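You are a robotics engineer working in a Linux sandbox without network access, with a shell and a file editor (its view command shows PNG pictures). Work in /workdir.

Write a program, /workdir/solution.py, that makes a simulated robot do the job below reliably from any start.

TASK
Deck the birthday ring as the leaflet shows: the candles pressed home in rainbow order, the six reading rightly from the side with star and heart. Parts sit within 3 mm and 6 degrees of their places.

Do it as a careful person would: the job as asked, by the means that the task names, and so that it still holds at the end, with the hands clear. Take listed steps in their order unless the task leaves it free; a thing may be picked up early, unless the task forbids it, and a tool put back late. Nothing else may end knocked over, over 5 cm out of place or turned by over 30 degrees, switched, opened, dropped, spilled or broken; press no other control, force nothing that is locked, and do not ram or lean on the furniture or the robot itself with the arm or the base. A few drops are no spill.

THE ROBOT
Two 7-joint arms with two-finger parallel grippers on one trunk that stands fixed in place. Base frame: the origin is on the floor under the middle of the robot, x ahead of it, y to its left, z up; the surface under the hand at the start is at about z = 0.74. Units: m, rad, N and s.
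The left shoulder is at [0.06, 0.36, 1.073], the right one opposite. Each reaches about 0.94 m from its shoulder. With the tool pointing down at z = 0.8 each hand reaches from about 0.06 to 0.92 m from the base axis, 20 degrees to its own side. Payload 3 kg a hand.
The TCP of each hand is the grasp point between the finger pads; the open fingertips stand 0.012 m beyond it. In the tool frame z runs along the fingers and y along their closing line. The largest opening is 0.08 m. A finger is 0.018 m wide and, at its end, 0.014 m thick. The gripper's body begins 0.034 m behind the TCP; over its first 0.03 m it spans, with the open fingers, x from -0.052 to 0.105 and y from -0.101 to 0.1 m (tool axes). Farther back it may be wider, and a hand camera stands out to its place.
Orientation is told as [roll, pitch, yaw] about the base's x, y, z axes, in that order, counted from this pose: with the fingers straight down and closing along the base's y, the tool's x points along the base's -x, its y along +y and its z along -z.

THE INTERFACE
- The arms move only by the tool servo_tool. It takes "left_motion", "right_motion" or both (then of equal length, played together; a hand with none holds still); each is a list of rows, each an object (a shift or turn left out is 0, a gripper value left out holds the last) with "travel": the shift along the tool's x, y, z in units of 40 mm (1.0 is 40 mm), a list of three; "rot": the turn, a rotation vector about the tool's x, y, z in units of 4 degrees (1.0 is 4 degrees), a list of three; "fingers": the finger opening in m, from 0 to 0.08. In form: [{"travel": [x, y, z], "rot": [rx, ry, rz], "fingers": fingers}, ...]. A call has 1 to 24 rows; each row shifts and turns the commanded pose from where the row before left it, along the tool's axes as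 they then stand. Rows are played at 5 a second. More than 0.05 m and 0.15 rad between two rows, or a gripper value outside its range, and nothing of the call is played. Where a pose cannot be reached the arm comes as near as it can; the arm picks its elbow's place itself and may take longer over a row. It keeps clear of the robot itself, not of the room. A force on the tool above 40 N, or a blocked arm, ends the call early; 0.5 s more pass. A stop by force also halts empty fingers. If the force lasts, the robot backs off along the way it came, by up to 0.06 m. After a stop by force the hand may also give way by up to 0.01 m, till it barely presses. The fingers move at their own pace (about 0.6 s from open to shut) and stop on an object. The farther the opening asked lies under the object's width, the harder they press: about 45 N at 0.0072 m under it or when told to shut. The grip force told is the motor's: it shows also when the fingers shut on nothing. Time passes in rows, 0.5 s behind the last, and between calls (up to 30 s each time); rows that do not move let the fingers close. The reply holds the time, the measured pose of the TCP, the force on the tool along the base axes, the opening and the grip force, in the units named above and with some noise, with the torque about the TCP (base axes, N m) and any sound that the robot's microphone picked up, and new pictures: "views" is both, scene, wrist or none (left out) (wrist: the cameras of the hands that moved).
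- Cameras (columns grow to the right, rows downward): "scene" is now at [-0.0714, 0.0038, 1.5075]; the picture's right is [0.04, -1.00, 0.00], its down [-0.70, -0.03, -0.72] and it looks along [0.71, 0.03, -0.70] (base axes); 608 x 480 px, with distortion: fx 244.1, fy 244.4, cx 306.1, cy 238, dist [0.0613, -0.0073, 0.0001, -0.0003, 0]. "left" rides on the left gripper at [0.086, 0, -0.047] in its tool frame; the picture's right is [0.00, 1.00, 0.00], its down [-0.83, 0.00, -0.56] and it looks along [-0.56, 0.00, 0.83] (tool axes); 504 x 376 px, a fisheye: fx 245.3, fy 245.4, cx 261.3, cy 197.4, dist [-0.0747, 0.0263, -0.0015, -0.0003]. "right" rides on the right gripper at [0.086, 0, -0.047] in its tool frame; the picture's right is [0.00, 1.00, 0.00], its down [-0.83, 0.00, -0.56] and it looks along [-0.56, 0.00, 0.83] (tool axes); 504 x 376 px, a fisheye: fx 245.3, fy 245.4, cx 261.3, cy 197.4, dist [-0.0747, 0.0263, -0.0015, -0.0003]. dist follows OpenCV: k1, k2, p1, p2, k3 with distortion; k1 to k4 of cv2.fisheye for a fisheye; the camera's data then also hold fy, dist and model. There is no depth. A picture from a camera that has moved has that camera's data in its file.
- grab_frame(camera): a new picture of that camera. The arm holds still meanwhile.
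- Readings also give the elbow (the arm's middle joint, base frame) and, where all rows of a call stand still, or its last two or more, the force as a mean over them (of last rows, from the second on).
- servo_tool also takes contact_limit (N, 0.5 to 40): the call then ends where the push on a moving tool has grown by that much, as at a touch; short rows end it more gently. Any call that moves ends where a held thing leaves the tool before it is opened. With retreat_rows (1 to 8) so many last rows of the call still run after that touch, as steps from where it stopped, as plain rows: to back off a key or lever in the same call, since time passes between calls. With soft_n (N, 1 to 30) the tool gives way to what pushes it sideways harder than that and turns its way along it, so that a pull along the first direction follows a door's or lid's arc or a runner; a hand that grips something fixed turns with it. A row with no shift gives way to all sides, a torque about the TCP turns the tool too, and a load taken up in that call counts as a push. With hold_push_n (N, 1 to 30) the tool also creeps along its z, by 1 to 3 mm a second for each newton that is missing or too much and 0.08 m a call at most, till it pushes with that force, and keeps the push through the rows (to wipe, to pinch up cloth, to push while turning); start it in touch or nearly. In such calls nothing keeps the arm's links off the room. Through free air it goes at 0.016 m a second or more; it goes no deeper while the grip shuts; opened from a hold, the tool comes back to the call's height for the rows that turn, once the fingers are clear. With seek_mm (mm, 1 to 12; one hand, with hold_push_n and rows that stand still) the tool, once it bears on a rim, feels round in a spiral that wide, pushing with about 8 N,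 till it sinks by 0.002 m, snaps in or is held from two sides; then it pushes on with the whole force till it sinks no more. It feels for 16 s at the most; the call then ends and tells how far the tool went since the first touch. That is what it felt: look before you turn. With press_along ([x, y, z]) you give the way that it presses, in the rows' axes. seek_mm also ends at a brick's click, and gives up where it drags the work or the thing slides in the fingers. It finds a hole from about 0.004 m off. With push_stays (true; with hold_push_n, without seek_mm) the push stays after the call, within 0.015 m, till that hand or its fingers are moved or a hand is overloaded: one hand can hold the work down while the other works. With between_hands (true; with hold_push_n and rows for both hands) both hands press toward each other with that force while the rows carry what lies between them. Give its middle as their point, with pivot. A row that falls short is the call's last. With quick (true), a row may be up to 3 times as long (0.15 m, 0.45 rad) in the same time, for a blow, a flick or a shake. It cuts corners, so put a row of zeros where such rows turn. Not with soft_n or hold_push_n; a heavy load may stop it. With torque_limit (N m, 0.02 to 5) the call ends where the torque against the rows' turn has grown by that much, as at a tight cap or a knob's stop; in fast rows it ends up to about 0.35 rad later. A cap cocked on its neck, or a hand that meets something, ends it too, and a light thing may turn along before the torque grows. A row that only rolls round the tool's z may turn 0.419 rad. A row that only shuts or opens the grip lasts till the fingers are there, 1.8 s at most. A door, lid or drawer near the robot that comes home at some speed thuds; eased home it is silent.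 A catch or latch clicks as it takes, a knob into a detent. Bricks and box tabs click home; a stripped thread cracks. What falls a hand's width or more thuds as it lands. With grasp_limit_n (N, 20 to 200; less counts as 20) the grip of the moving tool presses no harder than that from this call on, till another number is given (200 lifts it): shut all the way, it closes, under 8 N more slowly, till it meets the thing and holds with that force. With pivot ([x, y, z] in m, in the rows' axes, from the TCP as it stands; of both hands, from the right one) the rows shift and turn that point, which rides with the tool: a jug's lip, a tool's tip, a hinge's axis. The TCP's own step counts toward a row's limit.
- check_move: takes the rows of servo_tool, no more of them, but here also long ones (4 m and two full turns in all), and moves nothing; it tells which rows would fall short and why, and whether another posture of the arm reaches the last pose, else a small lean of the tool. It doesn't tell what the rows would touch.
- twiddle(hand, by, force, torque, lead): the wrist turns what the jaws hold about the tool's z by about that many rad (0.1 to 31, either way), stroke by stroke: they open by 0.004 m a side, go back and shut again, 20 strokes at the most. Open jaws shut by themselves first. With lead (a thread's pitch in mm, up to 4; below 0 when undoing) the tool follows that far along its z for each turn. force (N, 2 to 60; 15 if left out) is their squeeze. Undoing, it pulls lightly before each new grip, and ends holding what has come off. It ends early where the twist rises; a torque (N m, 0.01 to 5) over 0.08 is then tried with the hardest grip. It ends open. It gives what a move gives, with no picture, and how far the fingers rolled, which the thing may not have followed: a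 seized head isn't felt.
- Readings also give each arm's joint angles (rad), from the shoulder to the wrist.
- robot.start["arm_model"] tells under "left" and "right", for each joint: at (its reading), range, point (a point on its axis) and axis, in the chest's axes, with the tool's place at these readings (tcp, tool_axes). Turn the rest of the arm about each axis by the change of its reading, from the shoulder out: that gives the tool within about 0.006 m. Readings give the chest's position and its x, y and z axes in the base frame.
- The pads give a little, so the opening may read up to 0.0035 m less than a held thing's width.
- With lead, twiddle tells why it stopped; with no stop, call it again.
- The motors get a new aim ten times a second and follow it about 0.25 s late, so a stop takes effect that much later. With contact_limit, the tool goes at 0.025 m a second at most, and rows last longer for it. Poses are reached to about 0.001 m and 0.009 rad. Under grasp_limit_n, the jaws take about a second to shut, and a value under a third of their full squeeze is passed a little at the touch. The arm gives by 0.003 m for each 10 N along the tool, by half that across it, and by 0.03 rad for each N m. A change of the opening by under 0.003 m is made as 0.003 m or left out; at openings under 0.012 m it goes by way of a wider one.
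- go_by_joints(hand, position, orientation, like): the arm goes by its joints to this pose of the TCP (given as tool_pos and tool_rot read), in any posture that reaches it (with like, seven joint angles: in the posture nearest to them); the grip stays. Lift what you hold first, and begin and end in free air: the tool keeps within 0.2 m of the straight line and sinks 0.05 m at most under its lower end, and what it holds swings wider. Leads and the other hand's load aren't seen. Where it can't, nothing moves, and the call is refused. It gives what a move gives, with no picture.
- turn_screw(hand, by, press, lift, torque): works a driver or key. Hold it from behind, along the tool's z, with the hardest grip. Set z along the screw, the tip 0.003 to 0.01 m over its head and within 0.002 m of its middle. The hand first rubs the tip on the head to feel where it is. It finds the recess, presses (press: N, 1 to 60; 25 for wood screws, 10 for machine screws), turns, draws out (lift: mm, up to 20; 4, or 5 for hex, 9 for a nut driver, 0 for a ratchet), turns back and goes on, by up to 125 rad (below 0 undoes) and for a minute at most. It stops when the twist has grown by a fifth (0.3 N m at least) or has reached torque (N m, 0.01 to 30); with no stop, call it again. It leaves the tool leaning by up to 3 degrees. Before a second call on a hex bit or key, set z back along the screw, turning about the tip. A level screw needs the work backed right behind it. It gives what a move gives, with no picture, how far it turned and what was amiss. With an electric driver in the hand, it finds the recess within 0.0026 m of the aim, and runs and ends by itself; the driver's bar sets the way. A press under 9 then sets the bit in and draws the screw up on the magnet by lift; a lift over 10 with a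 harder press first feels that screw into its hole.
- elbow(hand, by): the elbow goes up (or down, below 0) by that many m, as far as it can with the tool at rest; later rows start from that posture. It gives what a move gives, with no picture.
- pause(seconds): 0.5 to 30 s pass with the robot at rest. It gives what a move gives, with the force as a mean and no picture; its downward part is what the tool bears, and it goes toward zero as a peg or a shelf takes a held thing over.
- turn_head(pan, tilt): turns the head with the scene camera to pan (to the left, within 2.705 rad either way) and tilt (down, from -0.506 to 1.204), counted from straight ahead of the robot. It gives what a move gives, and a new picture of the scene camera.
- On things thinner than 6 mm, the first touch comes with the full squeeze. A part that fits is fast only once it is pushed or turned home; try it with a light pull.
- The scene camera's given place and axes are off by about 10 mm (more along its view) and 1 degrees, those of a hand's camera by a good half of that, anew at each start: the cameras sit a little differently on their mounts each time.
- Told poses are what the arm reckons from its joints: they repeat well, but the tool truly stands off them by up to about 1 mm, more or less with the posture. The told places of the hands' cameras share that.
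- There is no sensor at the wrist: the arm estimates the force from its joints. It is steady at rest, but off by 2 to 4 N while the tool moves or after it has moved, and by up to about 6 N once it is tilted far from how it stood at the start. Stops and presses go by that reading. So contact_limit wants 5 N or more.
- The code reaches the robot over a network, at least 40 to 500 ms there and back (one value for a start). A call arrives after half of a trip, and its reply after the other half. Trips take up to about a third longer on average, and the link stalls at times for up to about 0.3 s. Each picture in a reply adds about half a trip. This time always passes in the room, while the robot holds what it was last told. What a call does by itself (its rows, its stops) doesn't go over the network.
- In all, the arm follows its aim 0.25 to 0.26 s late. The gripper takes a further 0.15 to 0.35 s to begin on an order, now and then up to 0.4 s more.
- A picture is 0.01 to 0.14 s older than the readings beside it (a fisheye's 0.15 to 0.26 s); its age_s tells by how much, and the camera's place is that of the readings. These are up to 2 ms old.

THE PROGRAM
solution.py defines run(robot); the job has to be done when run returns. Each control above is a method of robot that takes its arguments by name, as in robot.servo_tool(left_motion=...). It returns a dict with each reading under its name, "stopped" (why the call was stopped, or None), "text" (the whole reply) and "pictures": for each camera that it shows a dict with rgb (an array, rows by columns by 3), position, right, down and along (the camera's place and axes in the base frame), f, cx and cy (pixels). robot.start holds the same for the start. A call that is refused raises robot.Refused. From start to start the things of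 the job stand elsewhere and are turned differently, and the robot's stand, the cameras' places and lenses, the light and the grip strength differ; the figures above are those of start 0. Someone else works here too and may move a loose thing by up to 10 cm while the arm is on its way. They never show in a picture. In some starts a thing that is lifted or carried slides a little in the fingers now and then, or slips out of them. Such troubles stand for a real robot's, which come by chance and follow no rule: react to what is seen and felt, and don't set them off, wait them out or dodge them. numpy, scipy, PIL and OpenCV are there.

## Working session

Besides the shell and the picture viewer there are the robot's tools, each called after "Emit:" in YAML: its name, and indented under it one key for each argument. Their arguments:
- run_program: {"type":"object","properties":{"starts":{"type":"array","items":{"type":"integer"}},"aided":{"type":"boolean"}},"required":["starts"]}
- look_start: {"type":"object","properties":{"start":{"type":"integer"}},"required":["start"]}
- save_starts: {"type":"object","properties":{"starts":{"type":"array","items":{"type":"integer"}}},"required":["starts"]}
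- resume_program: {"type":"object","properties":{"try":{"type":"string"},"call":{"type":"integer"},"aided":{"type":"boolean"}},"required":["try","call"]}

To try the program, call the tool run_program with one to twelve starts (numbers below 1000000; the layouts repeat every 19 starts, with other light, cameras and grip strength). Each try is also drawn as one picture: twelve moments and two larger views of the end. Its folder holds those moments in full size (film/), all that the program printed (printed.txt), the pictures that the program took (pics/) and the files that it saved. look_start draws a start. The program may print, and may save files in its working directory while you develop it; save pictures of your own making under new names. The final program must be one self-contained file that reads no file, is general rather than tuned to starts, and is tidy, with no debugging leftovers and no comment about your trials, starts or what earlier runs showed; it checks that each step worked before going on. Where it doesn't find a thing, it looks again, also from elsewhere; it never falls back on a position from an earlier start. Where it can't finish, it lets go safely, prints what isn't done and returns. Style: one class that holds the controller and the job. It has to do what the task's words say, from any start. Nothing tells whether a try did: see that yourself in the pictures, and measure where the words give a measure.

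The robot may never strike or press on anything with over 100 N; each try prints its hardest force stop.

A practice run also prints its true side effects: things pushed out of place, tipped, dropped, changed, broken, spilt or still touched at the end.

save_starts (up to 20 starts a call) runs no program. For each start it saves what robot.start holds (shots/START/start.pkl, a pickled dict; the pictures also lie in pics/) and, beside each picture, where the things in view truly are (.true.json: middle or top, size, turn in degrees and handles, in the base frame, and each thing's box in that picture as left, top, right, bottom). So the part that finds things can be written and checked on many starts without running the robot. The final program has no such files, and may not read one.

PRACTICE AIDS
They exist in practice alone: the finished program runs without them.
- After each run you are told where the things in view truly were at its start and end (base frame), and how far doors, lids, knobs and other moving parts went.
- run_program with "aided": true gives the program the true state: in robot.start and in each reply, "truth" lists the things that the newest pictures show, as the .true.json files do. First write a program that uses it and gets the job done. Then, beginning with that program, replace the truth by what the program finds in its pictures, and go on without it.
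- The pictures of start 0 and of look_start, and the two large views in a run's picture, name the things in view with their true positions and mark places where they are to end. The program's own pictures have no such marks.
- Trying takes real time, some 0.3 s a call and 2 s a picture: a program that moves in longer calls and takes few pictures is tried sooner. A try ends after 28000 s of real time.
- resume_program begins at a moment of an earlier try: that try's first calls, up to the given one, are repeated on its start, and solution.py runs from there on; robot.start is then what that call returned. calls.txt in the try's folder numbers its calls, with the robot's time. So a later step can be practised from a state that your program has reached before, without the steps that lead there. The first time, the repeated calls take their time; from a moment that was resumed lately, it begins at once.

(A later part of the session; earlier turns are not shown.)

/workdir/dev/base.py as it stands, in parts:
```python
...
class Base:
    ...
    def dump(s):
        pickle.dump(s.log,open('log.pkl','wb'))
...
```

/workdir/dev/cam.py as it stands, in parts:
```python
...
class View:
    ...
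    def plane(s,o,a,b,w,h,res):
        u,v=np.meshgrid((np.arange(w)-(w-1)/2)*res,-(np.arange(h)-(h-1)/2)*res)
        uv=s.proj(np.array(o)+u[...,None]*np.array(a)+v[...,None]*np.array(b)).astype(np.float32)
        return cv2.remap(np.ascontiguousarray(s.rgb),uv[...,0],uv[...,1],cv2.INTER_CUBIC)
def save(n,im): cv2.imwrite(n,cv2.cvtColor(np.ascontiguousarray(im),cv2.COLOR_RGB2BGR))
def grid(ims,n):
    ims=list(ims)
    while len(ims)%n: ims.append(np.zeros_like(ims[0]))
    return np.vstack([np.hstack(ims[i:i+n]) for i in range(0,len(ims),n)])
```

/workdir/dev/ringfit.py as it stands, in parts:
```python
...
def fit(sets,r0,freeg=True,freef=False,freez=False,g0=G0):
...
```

```bash
cd /workdir; ls; ls dev runs; cat dev/base.py; cat dev/cam.py
```

```text
dev
pics
runs
shots
solution.py
start0
v
dev:
base.py
cam.py
layouts.py
ringfit.py

runs:
002_start2
003_start2
004_start2
005_start2
006_start10
006_start11
006_start12
006_start15
006_start17
006_start18
006_start21
006_start22
006_start3
006_start5
006_start6
006_start9
007_start5
import pickle
import numpy as np, cv2
from scipy.spatial.transform import Rotation as Rot
DOWN = np.diag([-1.0, 1.0, -1.0])
def pose_rot(roll=0., pitch=0., yaw=0.):
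    return Rot.from_euler('xyz', [roll, pitch, yaw]).as_matrix() @ DOWN
class Base:
    def __init__(s, robot):
        s.r = robot; s.last = robot.start; s.log=[]
    def pose(s, h):
        return np.array(s.last[h+'_tool_pos']), pose_rot(*s.last[h+'_tool_rot'])
    def rows(s, p0, R0, p1, R1, step=0.04, turn=0.13, fingers=None):
        rv = Rot.from_matrix(R0.T @ R1).as_rotvec()
        n = int(max(1, np.ceil(np.linalg.norm(p1-p0)/step), np.ceil(np.linalg.norm(rv)/turn)))
        out=[]; R=R0
        for i in range(n):
            row={'travel': (R.T@(p1-p0)/n/0.04).tolist(), 'rot': (np.degrees(rv)/n/4).tolist()}
            if fingers is not None: row['fingers']=fingers
            out.append(row); R = R@Rot.from_rotvec(rv/n).as_matrix()
        return out
    def servo(s,h,rows,**kw):
        for i in range(0,len(rows),24):
            s.last = s.r.servo_tool(**{h+'_motion':rows[i:i+24]}, **kw)
            if s.last['stopped']: print('STOP', s.last['stopped']); break
        return s.last
    def move(s,h,p,R=None,step=0.04,fingers=None,**kw):
        p0,R0=s.pose(h)
        if R is None: R=R0
        s.servo(h,s.rows(p0,R0,np.array(p,float),R,step=step,fingers=fingers),**kw)
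        p1,R1=s.pose(h)
        print(h,'err',np.round((p1-p)*1000,1),np.round(np.degrees(Rot.from_matrix(R1@R.T).as_rotvec()),2),'F',s.last[h+'_wrist_force'],'w',s.last[h+'_width'],'t',s.last['clock'])
    def snap(s,c,tag=''):
        r=s.r.grab_frame(camera=c)
        s.log.append((tag,c,dict(r),dict((k,v) for k,v in s.last.items() if k!='pictures')))
        return r
    def dump(s):
        pickle.dump(s.log,open('log.pkl','wb'))
    def cam_to(s,h,c,tilt,yaw=0.,**kw):
        # camera at c, looking tilt rad from straight down toward yaw
        R=pose_rot(0,-(tilt-np.radians(34.2)),yaw)
        s.move(h,np.array(c)-R@np.array([0.086,0,-0.047]),R,**kw)
import numpy as np, cv2
from scipy.spatial.transform import Rotation as Rot
class View:
    def __init__(s,p,corr=np.zeros(6)):
        s.rgb=p['rgb']; s.p=p
        s.R0=np.array([p['right'],p['down'],p['along']],float).T
        u,_,vt=np.linalg.svd(s.R0); s.R0=u@vt
        s.c0=np.array(p['position'],float); s.set(corr)
        s.f=np.array([p['f'],p['fy']]); s.pp=np.array([p['cx'],p['cy']]); s.k=np.array(p['dist']); s.fish=p['model']=='fisheye'
    def set(s,corr):
        s.c=s.c0+s.R0@corr[:3]; s.R=s.R0@Rot.from_rotvec(corr[3:6]).as_matrix(); return s
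    def proj(s,P):
        Q=(np.asarray(P)-s.c)@s.R
        r=np.hypot(Q[...,0],Q[...,1])+1e-12
        if s.fish:
            t=np.arctan2(r,Q[...,2]); t2=t*t; k=s.k
            d=t*(1+t2*(k[0]+t2*(k[1]+t2*(k[2]+t2*k[3]))))
            return Q[...,:2]*(d/r)[...,None]*s.f+s.pp
        x=Q[...,:2]/Q[...,2:]; r2=(x*x).sum(-1,keepdims=True); k=s.k
        return x*(1+r2*(k[0]+r2*k[1]))*s.f+s.pp
    def ray(s,uv):
        x=(np.asarray(uv,float)-s.pp)/s.f; d=np.linalg.norm(x,axis=-1)+1e-12; k=s.k; t=d.copy()
        for _ in range(12):
            t2=t*t
            t=d/(1+t2*(k[0]+t2*(k[1]+t2*(k[2]+t2*k[3])))) if s.fish else d/(1+t2*(k[0]+t2*k[1]))
        if not s.fish: t=np.arctan(t)
        return np.concatenate([x*(np.sin(t)/d)[...,None],np.cos(t)[...,None]],-1)@s.R.T
    def hit(s,uv,z):
        r=s.ray(uv); return s.c+r*((z-s.c[2])/r[...,2])[...,None]
    def plane(s,o,a,b,w,h,res):
        u,v=np.meshgrid((np.arange(w)-(w-1)/2)*res,-(np.arange(h)-(h-1)/2)*res)
        uv=s.proj(np.array(o)+u[...,None]*np.array(a)+v[...,None]*np.array(b)).astype(np.float32)
        return cv2.remap(np.ascontiguousarray(s.rgb),uv[...,0],uv[...,1],cv2.INTER_CUBIC)
def save(n,im): cv2.imwrite(n,cv2.cvtColor(np.ascontiguousarray(im),cv2.COLOR_RGB2BGR))
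def grid(ims,n):
    ims=list(ims)
    while len(ims)%n: ims.append(np.zeros_like(ims[0]))
    return np.vstack([np.hstack(ims[i:i+n]) for i in range(0,len(ims),n)])
```

```bash
cd /workdir; cat dev/ringfit.py; cat dev/layouts.py; cat solution.py
```

```text
import sys; sys.path.insert(0,'/workdir/dev')
from cam import *
from scipy.optimize import least_squares
from scipy.ndimage import map_coordinates, gaussian_filter1d
import pickle
ANG=dict(six=90,yellow=130,green=50,orange=170,blue=10,red=210,purple=330,star=250,heart=290)
G0=np.array([0.125,0.075,0.1,0.016,0.0095,0.0042,0.0])  # Rout,Rin,Rplace,rbrass,slot half len,half width, dz brass
def model(g):
    P=[];N=[];K=[]
    t=np.linspace(0,2*np.pi,90,endpoint=False); c=np.c_[np.cos(t),np.sin(t),0*t]
    P+=[c*g[0],c*g[1]];N+=[c,-c];K+=[0]*180
    t=np.linspace(0,2*np.pi,24,endpoint=False); c=np.c_[np.cos(t),np.sin(t),0*t]
    for k,a in ANG.items():
        m=g[2]*np.array([np.cos(np.radians(a)),np.sin(np.radians(a)),0])
        if k in('six','star','heart'):
            for s in (-1,1):
                for u in np.linspace(-.7,.7,7): P.append([m+[u*g[4],s*g[5],0]]);N.append([[0,-s,0]]);K.append(2)
                for u in (-.4,0,.4): P.append([m+[s*g[4],u*g[5],0]]);N.append([[-s,0,0]]);K.append(2)
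        else: P.append(m+c*g[3]+[0,0,g[6]]);N.append(-c);K+=[1]*24
    return np.vstack(P),np.vstack(N).astype(float),np.array(K)
def world(P,r,d=False):
    R=Rot.from_euler('z',r[2]).as_matrix(); return P@R.T+(0 if d else np.array([r[0],r[1],r[3]]))
def measure(v,r,g,reach):
    P,N,K=model(g); P=world(P,r);N=world(N,r,True)
    u=v.proj(P); T=np.cross([0,0,1],N); t=v.proj(P+T*1e-4)-u; n=np.c_[t[:,1],-t[:,0]]; n/=np.linalg.norm(n,axis=1)[:,None]
    sc=((v.proj(P+N*1e-4)-u)*n).sum(1); n*=np.sign(sc)[:,None]; sc=np.abs(sc)*1e4
    im=v.rgb.astype(np.float32); sig=[im[...,0]-im[...,2],im[...,2]*1.0,im[...,0]]
    s=np.arange(-reach-2,reach+2.01,0.25); q=u[:,None]+s[None,:,None]*n[:,None]
    pr=np.zeros(q.shape[:2])
    for k in range(3): pr[K==k]=map_coordinates(sig[k],[q[K==k][...,1],q[K==k][...,0]],order=1,mode='nearest')
    d=-gaussian_filter1d(pr,3,order=1,axis=1)*4; d[:,:8]=-1e3; d[:,-8:]=-1e3
    i=d.argmax(1); ar=np.arange(len(i)); a,b,c=d[ar,i-1],d[ar,i],d[ar,i+1]
    ok=(b>4)&(a>-500)&(c>-500)&(u[:,0]>8)&(u[:,0]<495)&(u[:,1]>8)&(u[:,1]<330)&(np.linalg.norm(u-v.pp,axis=1)<225)
    ok&=(K>0)|(((v.c-P)*N).sum(1)<0); ok&=~((u[:,1]>245)&(np.abs(u[:,0]-261)>60))
    off=s[i]+0.25*0.5*(a-c)/(a-2*b+c-1e-9)
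    return np.where(ok)[0],(u+off[:,None]*n)[ok],n[ok],K[ok]
def fit(sets,r0,freeg=True,freef=False,freez=False,g0=G0):
    # sets: list of list of views (one per camera)
    nc=len(sets); x=np.r_[r0[:3],0.766,g0,np.zeros(7*nc)]
    free=np.ones(len(x),bool); free[3]=freez; free[4:11]=freeg; free[10]=False
    for c in range(nc): free[11+7*c+6]=freef
    def setc(x):
        for c,vs in enumerate(sets):
            for v in vs: v.set(x[11+7*c:17+7*c]); v.f=np.array([v.p['f'],v.p['fy']])*(1+x[17+7*c])
    for reach,kinds in ((25,(0,)),(12,(0,)),(6,(0,1,2)),(4,(0,1,2)),(3,(0,1,2)),(2,(0,1,2))):
        setc(x); M=[[measure(v,x[:4],x[4:11],reach) for v in vs] for vs in sets]
        fr=free.copy()
        if reach>4: fr[3:11]=False
        if reach>6: fr[2]=False
        def res(y,split=False):
            z=x.copy(); z[fr]=y; setc(z); P=world(model(z[4:11])[0],z[:4]); out=[]
            for vs,ms in zip(sets,M):
                for v,(i,m,n,k) in zip(vs,ms):
                    s=np.isin(k,kinds); out.append(((v.proj(P[i])-m)*n).sum(1)[s])
            return out if split else np.concatenate(out)
        y=least_squares(res,x[fr],loss='cauchy',f_scale=reach/6,x_scale=0.001,max_nfev=15).x; x[fr]=y
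    setc(x)
    return x,[round(float(np.median(np.abs(o))*1.48),2) for o in res(y,True)]
if __name__=='__main__':
    np.set_printoptions(suppress=True,precision=2,linewidth=200)
    for run,r0 in (('004_start2',[0.56,0.1,np.radians(-98)]),('007_start5',[0.681,0.061,np.radians(88)])):
        L=pickle.load(open(f'/workdir/runs/{run}/log.pkl','rb'))
        sets=[[View(l[2]['pictures'][h]) for l in L if l[0]=='cal' and l[1]==h] for h in ('left','right')]
        sets=[s for s in sets if s]
        for ss in [[s] for s in sets]:
          for ff,fz in ((0,0),(1,0),(1,1)):
            x,rm=fit(ss,r0,freef=ff,freez=fz)
            print(run,ff,fz,'ring',x[[0,1,3]]*1000,np.degrees(x[2]).round(2),'g',x[4:11]*1000,'cam',x[11:14]*1000,np.degrees(x[14:17]),'f%',round(x[17]*100,2),rm)
import json, numpy as np
COL=['red','orange','yellow','green','blue','purple']
ANG=dict(six=90,yellow=130,orange=170,red=210,star=250,heart=290,purple=330,blue=10,green=50)
def layout(i):
    best={}
    for c in ('scene','left','right'):
        t=json.load(open(f'/workdir/shots/{i}/pics/000_{c}.true.json'))['things']
        cs=[x for x in t if x['name']=='birthday candle']
        if len(cs)==6: best.update(zip(COL,cs))
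        for x in t:
            k={'birthday ring':'ring','number six':'six','wooden star':'star','wooden heart':'heart','candle block':'block','figure holder':'holder','leaflet':'leaflet'}.get(x['name'])
            if k: best[k]=x
    return best
if __name__=='__main__':
  SH=dict(L=np.array([0.06,0.36]),R=np.array([0.06,-0.36]))
  for i in range(19):
    b=layout(i); r=b['ring']; out=[]
    for k,a in ANG.items():
        w=np.radians(a+r['yaw']); q=np.array(r['centre'][:2])+0.102*np.array([np.cos(w),np.sin(w)])
        p=np.array(b[k]['centre'][:2])
        d={h:(np.linalg.norm(p-s),np.linalg.norm(q-s)) for h,s in SH.items()}
        h=min(d,key=lambda h:max(d[h]))
        if max(d[h])>0.785: out.append(f"{k} L{d['L'][0]:.3f}/{d['L'][1]:.3f} R{d['R'][0]:.3f}/{d['R'][1]:.3f}")
    print(i,r['centre'][:2],r['yaw'],b.get('leaflet',{}).get('centre'),'\n     '+'\n     '.join(out) if out else '')
import pickle
import numpy as np, cv2
from scipy.spatial.transform import Rotation as Rot
DOWN = np.diag([-1.0, 1.0, -1.0])
def pose_rot(roll=0., pitch=0., yaw=0.):
    return Rot.from_euler('xyz', [roll, pitch, yaw]).as_matrix() @ DOWN
class Base:
    def __init__(s, robot):
        s.r = robot; s.last = robot.start; s.log=[]
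    def pose(s, h):
        return np.array(s.last[h+'_tool_pos']), pose_rot(*s.last[h+'_tool_rot'])
    def rows(s, p0, R0, p1, R1, step=0.04, turn=0.13, fingers=None):
        rv = Rot.from_matrix(R0.T @ R1).as_rotvec()
        n = int(max(1, np.ceil(np.linalg.norm(p1-p0)/step), np.ceil(np.linalg.norm(rv)/turn)))
        out=[]; R=R0
        for i in range(n):
            row={'travel': (R.T@(p1-p0)/n/0.04).tolist(), 'rot': (np.degrees(rv)/n/4).tolist()}
            if fingers is not None: row['fingers']=fingers
            out.append(row); R = R@Rot.from_rotvec(rv/n).as_matrix()
        return out
    def servo(s,h,rows,**kw):
        for i in range(0,len(rows),24):
            s.last = s.r.servo_tool(**{h+'_motion':rows[i:i+24]}, **kw)
            if s.last['stopped']: break
        return s.last
    def move(s,h,p,R=None,step=0.04,fingers=None,**kw):
        p0,R0=s.pose(h)
        if R is None: R=R0
        s.servo(h,s.rows(p0,R0,np.array(p,float),R,step=step,fingers=fingers),**kw)
        p1,R1=s.pose(h)
        pass
    def snap(s,c,tag=''):
        r=s.r.grab_frame(camera=c)
        s.log.append((tag,c,dict(r),dict((k,v) for k,v in s.last.items() if k!='pictures')))
        return r
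    def dump(s):
        pickle.dump(s.log,open('log.pkl','wb'))
    def cam_to(s,h,c,tilt,yaw=0.,**kw):
        # camera at c, looking tilt rad from straight down toward yaw
        R=pose_rot(0,-(tilt-np.radians(34.2)),yaw)
        s.move(h,np.array(c)-R@np.array([0.086,0,-0.047]),R,**kw)
def run(robot):
    b=Base(robot)
    still=lambda n,f=None:[{'travel':[0,0,0]} if f is None else {'fingers':f} for _ in range(n)]
    home=dict(left=[0.38,0.52,1.05],right=[0.38,-0.52,1.05])
    for h in home: b.move(h,home[h],pose_rot(),fingers=0.08)
    b.snap('scene','parked')
    ring=np.array([0.681,0.061])
    h='left'
    for yaw,tilt,d in ((0,20,0.28),(0,45,0.25),(50,34,0.25),(-60,34,0.25),(-130,25,0.3)):
        y=np.radians(yaw); t=np.radians(tilt)
        b.cam_to(h,[ring[0]-d*np.sin(t)*np.cos(y),ring[1]-d*np.sin(t)*np.sin(y),0.766+d*np.cos(t)],t,y)
        b.snap(h,'cal')
    b.cam_to(h,[0.45,0.065,1.0],np.radians(34),0)
    for z,t in ((0.88,55),(0.84,62)):
        b.cam_to(h,[0.445,0.069,z],np.radians(t),0); b.snap(h,'six')
    b.cam_to(h,[0.45,0.065,1.0],np.radians(34),0)
    a=np.radians(-72)
    b.cam_to(h,[0.653-0.135*np.cos(a),0.384-0.135*np.sin(a),1.0],np.radians(34),a)
    for z,t in ((0.87,55),(0.84,60)):
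        b.cam_to(h,[0.653-0.135*np.cos(a),0.384-0.135*np.sin(a),z],np.radians(t),a); b.snap(h,'heart')
    b.cam_to(h,[0.653-0.135*np.cos(a),0.384-0.135*np.sin(a),1.0],np.radians(34),a)
    b.move(h,home[h],pose_rot())
    h='right'; c=np.array([0.657,-0.144,0.845]); R=pose_rot(0,0,0)
    b.move(h,[0.65,-0.2,0.95],R,fingers=0.0)
    out=[]
    for x,y in [(x,0) for x in (-0.06,-0.052,-0.044,-0.036,-0.028,-0.02,0.02,0.028,0.036,0.044,0.055,0.07,0.085,0.1,0.108,0.116)]+[(0.086,y) for y in (0.018,0.026,0.034,0.044)]+[(x,0.05) for x in (-0.044,-0.036,-0.028,-0.02,0.028,0.036)]+[(0,y) for y in (0.025,0.035,0.07,0.09,0.1,0.11)]:
        p=c-R@np.array([x,y,0])
        b.move(h,[p[0],p[1],0.87],R); b.move(h,[p[0],p[1],0.782],R,step=0.004,contact_limit=5)
        q=b.pose(h)[0]; out.append((round(x*1000),round(y*1000),round((0.845-q[2])*1000,1),bool(b.last['stopped'])))
        b.move(h,[p[0],p[1],0.87],R)
    print(out)
    b.move(h,[0.55,-0.2,0.95],R); b.move(h,[0.55,-0.3,0.95],R)
    b.move(h,[0.6,-0.02,0.95],R); b.move(h,[0.681,0.061,0.95],R,fingers=0.02)
    b.move(h,home[h],R)
    b.dump()
```

```bash
cd /workdir; cat > /tmp/a.py <<'E'
import sys; sys.path.insert(0,'dev')
from cam import *
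import pickle
L=pickle.load(open('runs/007_start5/log.pkl','rb'))
print([(l[0],l[1]) for l in L])
ims=[l[2]['pictures'][l[1]]['rgb'] for l in L if l[0] in('six','heart')]
save('v/a.png',cv2.resize(grid([i[::-1,::-1] for i in ims],2),None,fx=1.5,fy=1.5))
save('v/b.png',cv2.resize(L[0][2]['pictures']['scene']['rgb'],None,fx=2,fy=2,interpolation=cv2.INTER_CUBIC))
print(L[0][2]['truth'])
E
python3 /tmp/a.py
```

```text
[('parked', 'scene'), ('cal', 'left'), ('cal', 'left'), ('cal', 'left'), ('cal', 'left'), ('cal', 'left'), ('six', 'left'), ('six', 'left'), ('heart', 'left'), ('heart', 'left')]
[{'name': 'birthday ring', 'centre': [0.681, 0.061, 0.753], 'size': [0.255, 0.251, 0.026], 'yaw': 88.0, 'tilt': 0, 'foot_top_z': [0.74, 0.766]}, {'name': 'number six', 'centre': [0.581, 0.065, 0.801], 'size': [0.05, 0.008, 0.102], 'yaw': 88.0, 'tilt': 0, 'foot_top_z': [0.75, 0.852]}, {'name': 'wooden star', 'centre': [0.773, 0.023, 0.785], 'size': [0.051, 0.008, 0.071], 'yaw': -92.0, 'tilt': 0, 'foot_top_z': [0.75, 0.821]}, {'name': 'wooden heart', 'centre': [0.653, 0.384, 0.783], 'size': [0.054, 0.008, 0.066], 'yaw': 18.0, 'tilt': 1, 'foot_top_z': [0.75, 0.816]}, {'name': 'birthday candle', 'centre': [0.727, -0.027, 0.798], 'size': [0.015, 0.015, 0.095], 'yaw': 178.0, 'tilt': 0, 'foot_top_z': [0.75, 0.845]}, {'name': 'birthday candle', 'centre': [0.66, -0.036, 0.798], 'size': [0.015, 0.015, 0.095], 'yaw': 179.0, 'tilt': 0, 'foot_top_z': [0.75, 0.845]}, {'name': 'birthday candle', 'centre': [0.602, 0.0, 0.798], 'size': [0.015, 0.015, 0.095], 'yaw': -143.0, 'tilt': 0, 'foot_top_z': [0.75, 0.845]}, {'name': 'birthday candle', 'centre': [0.607, 0.129, 0.798], 'size': [0.015, 0.015, 0.095], 'yaw': -42.0, 'tilt': 0, 'foot_top_z': [0.75, 0.845]}, {'name': 'birthday candle', 'centre': [0.668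, 0.16, 0.798], 'size': [0.015, 0.015, 0.095], 'yaw': 178.0, 'tilt': 0, 'foot_top_z': [0.75, 0.845]}, {'name': 'birthday candle', 'centre': [0.657, -0.144, 0.798], 'size': [0.015, 0.015, 0.095], 'yaw': -110.0, 'tilt': 0, 'foot_top_z': [0.75, 0.845]}]
```

View /workdir/v/a.png

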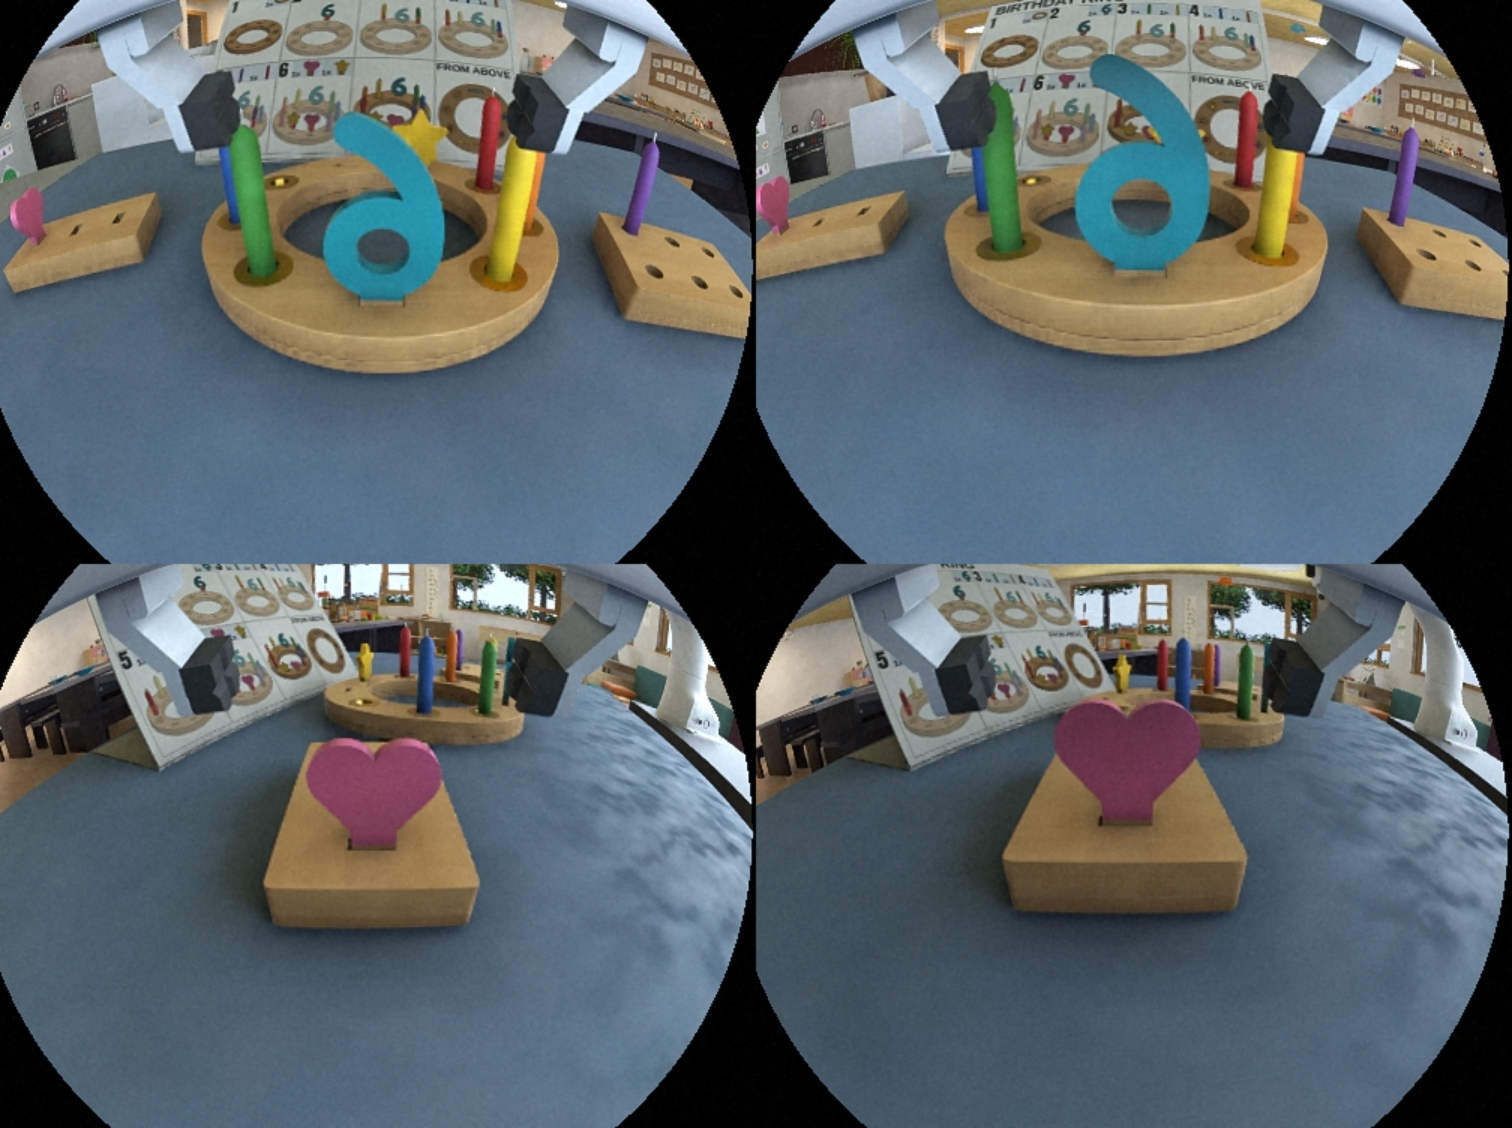

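View /workdir/v/b.png

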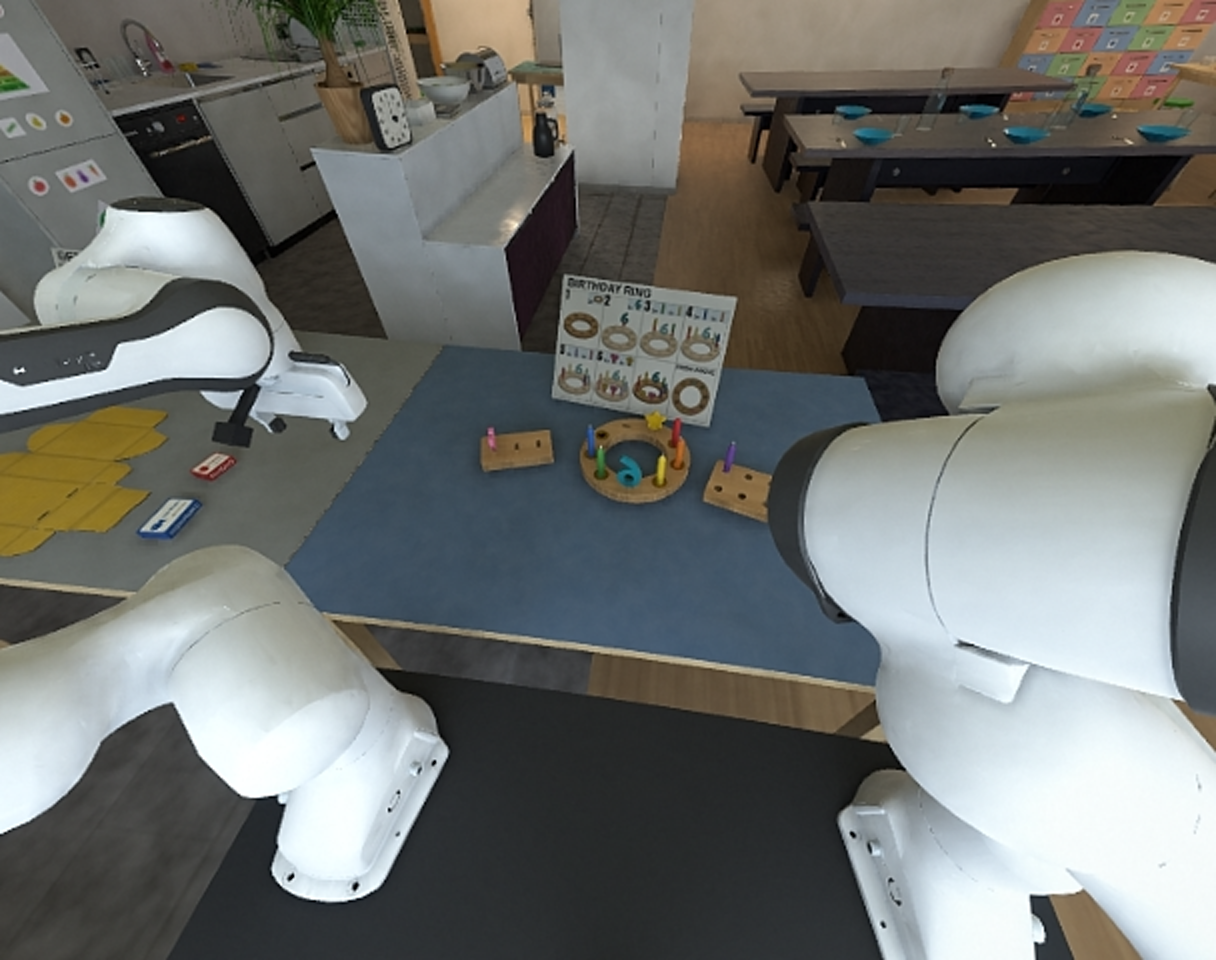

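```bash
cd /workdir; cat > /tmp/a.py <<'E'
import sys; sys.path.insert(0,'dev')
from ringfit import *
np.set_printoptions(suppress=True,precision=2,linewidth=200)
L=pickle.load(open('runs/007_start5/log.pkl','rb'))
vs=[View(l[2]['pictures']['left']) for l in L if l[0]=='cal']
x,rm=fit([vs],[0.681,0.061,np.radians(88)]); print(x[:4]*1000,np.degrees(x[2]),x[4:11]*1000,x[11:14]*1000,rm)
corr=x[11:17]
ims=[]
def face(v,c,yaw):
    a=np.array([np.cos(yaw),np.sin(yaw),0]); n=np.array([-a[1],a[0],0])
    s=np.sign((v.c-c)@n)
    im=v.plane(np.array([c[0],c[1],0.81])+s*0.004*n,a,[0,0,1],400,560,0.0002)
    im=im.copy()
    for k in range(-4,5): cv2.line(im,(200+k*50,0),(200+k*50,560),(255,255,255),1) if k==0 else cv2.line(im,(200+k*50,0),(200+k*50,10),(255,255,255),1)
    for k in range(0,560,50): cv2.line(im,(0,k+30),(10,k+30),(255,255,255),1)
    return im
six=np.array([x[0]+0.1*np.cos(x[2]+np.pi/2),x[1]+0.1*np.sin(x[2]+np.pi/2),0.8])
for l in L:
    if l[0]=='six': ims.append(face(View(l[2]['pictures']['left'],corr),six,x[2]))
    if l[0]=='heart': ims.append(face(View(l[2]['pictures']['left'],corr),np.array([0.653,0.384,0.8]),np.radians(18)))
L4=pickle.load(open('runs/004_start2/log.pkl','rb'))
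L3=pickle.load(open('runs/003_start2/log.pkl','rb'))
print([(i,l[0],l[1]) for i,l in enumerate(L3)])
vs=[View(l[2]['pictures']['left']) for l in L4 if l[0]=='cal' and l[1]=='left']
x,rm=fit([vs],[0.56,0.1,np.radians(-98)]); print(x[:4]*1000,np.degrees(x[2]),x[4:11]*1000,x[11:14]*1000,rm)
for i in (13,14):
    l=L3[i]; t=[t for t in l[2]['truth'] if t['name']=='wooden star'][0]; print(t)
    ims.append(face(View(l[2]['pictures'][l[1]],x[11:17]),np.array(t['centre']),np.radians(t['yaw'])))
pickle.dump(ims,open('/tmp/faces.pkl','wb'))
save('v/a.png',grid(ims,3))
E
python3 /tmp/a.py
```

```text
[ 681.2    59.74 1522.53  766.  ] 87.2343122237525 [126.33  74.4  100.46  17.01  10.66   4.55   0.  ] [ 3.96 -1.09  2.72] [0.21, 0.26, 0.3, 0.27, 0.25]
[(0, 'all', 'left'), (1, 'leaf', 'left'), (2, 'leaf', 'left'), (3, 'leaf', 'left'), (4, 'leaf', 'left'), (5, 'leaf', 'left'), (6, 'leaf', 'left'), (7, 'leaf', 'left'), (8, 'leaf', 'left'), (9, 'ring', 'left'), (10, 'ring', 'left'), (11, 'fig', 'left'), (12, 'fig', 'left'), (13, 'fig', 'left'), (14, 'fig', 'left'), (15, 'cand', 'right'), (16, 'cand', 'right')]
[  559.61   100.64 -1708.91   766.  ] -97.91308737386058 [125.56  73.53  99.81  16.56  10.03   3.98   0.  ] [ -2.67   0.19 -16.47] [0.23, 0.44, 0.41, 0.35, 0.25, 0.51]
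{'name': 'wooden star', 'centre': [0.62, 0.344, 0.785], 'size': [0.051, 0.008, 0.071], 'yaw': -26.0, 'tilt': 0, 'foot_top_z': [0.75, 0.821]}
{'name': 'wooden star', 'centre': [0.62, 0.344, 0.785], 'size': [0.051, 0.008, 0.071], 'yaw': -26.0, 'tilt': 0, 'foot_top_z': [0.75, 0.821]}
```

View /workdir/v/a.png

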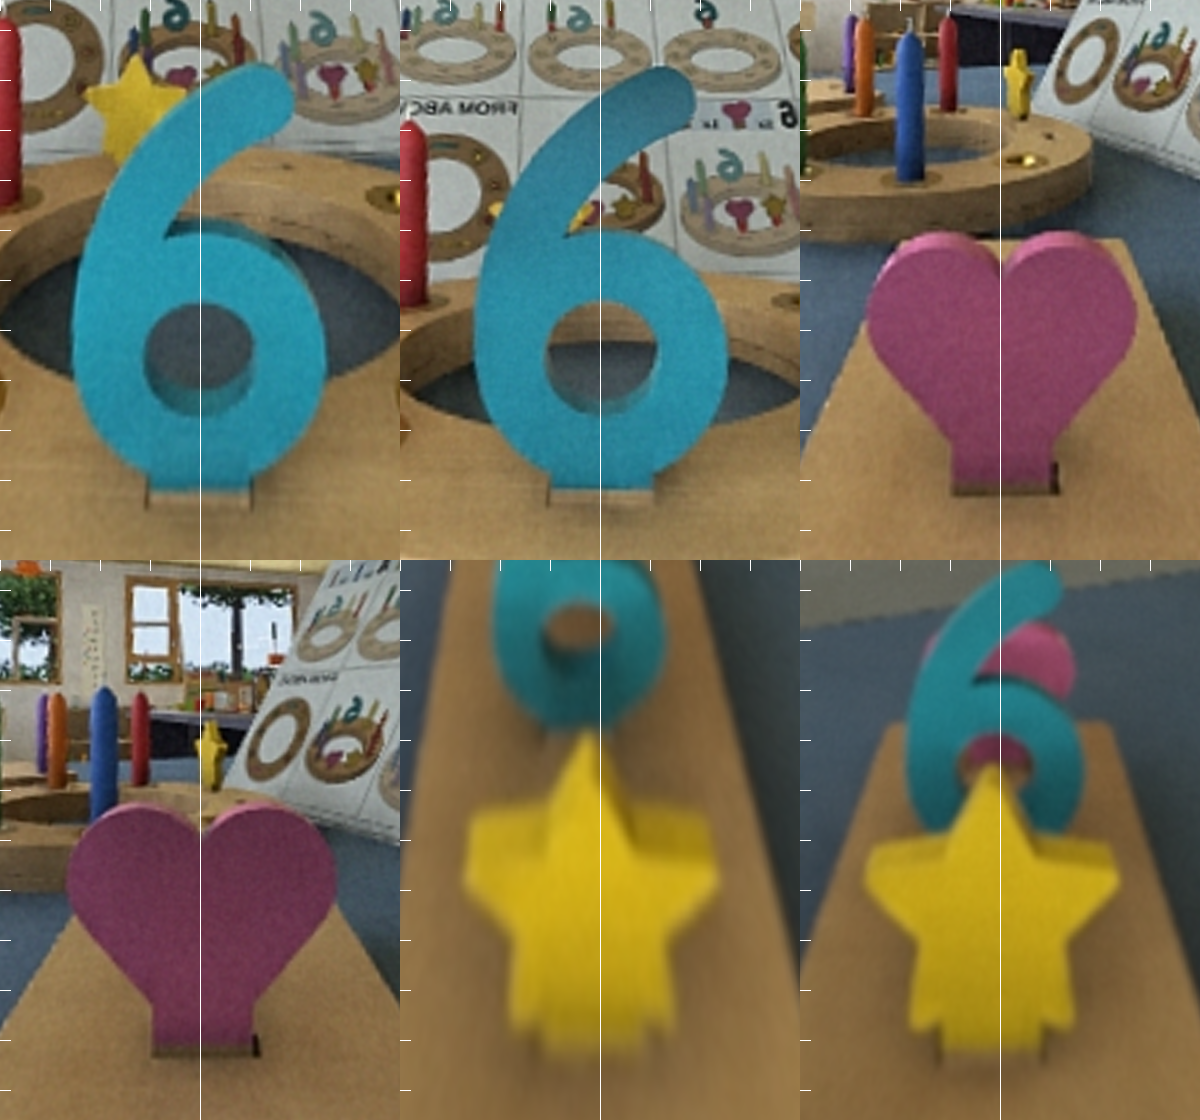

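```bash
cd /workdir; cat > /tmp/a.py <<'E'
import sys,glob; sys.path.insert(0,'dev')
from cam import *
import pickle
ims=[]
for f in sorted(glob.glob('runs/006_start*/log.pkl')):
    L=pickle.load(open(f,'rb'))
    for h in ('left','right'):
        c=[l for l in L if l[1]==h and ('carried' in l[0])]
        l=c[-1]
        im=l[2]['pictures'][h]['rgb'][::-1,::-1].copy()
        cv2.putText(im,f.split('/')[1][4:]+h[0],(5,370),0,0.9,(255,255,255),2)
        ims.append(cv2.resize(im,None,fx=0.66,fy=0.66,interpolation=cv2.INTER_AREA))
save('v/a.png',grid(ims,6))
print([(l[0],l[1]) for l in L])
E
python3 /tmp/a.py
```

```text
[('', 'scene'), ('six over', 'left'), ('six lift', 'left'), ('six carried', 'left'), ('six done', 'left'), ('yellow over', 'right'), ('yellow lift', 'right'), ('yellow carried', 'right'), ('yellow done', 'right'), ('green over', 'right'), ('green lift', 'right'), ('green carried', 'right'), ('green done', 'right'), ('orange over', 'right'), ('orange lift', 'right'), ('orange carried', 'right'), ('orange done', 'right'), ('blue over', 'right'), ('blue lift', 'right'), ('blue carried', 'right'), ('blue done', 'right'), ('red over', 'right'), ('red lift', 'right'), ('red carried', 'right'), ('red done', 'right'), ('purple over', 'right'), ('purple lift', 'right'), ('purple carried', 'right'), ('purple done', 'right'), ('star over', 'left'), ('star lift', 'left'), ('star carried', 'left'), ('star done', 'left'), ('heart over', 'left'), ('heart lift', 'left'), ('heart carried', 'left'), ('heart done', 'left')]
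```

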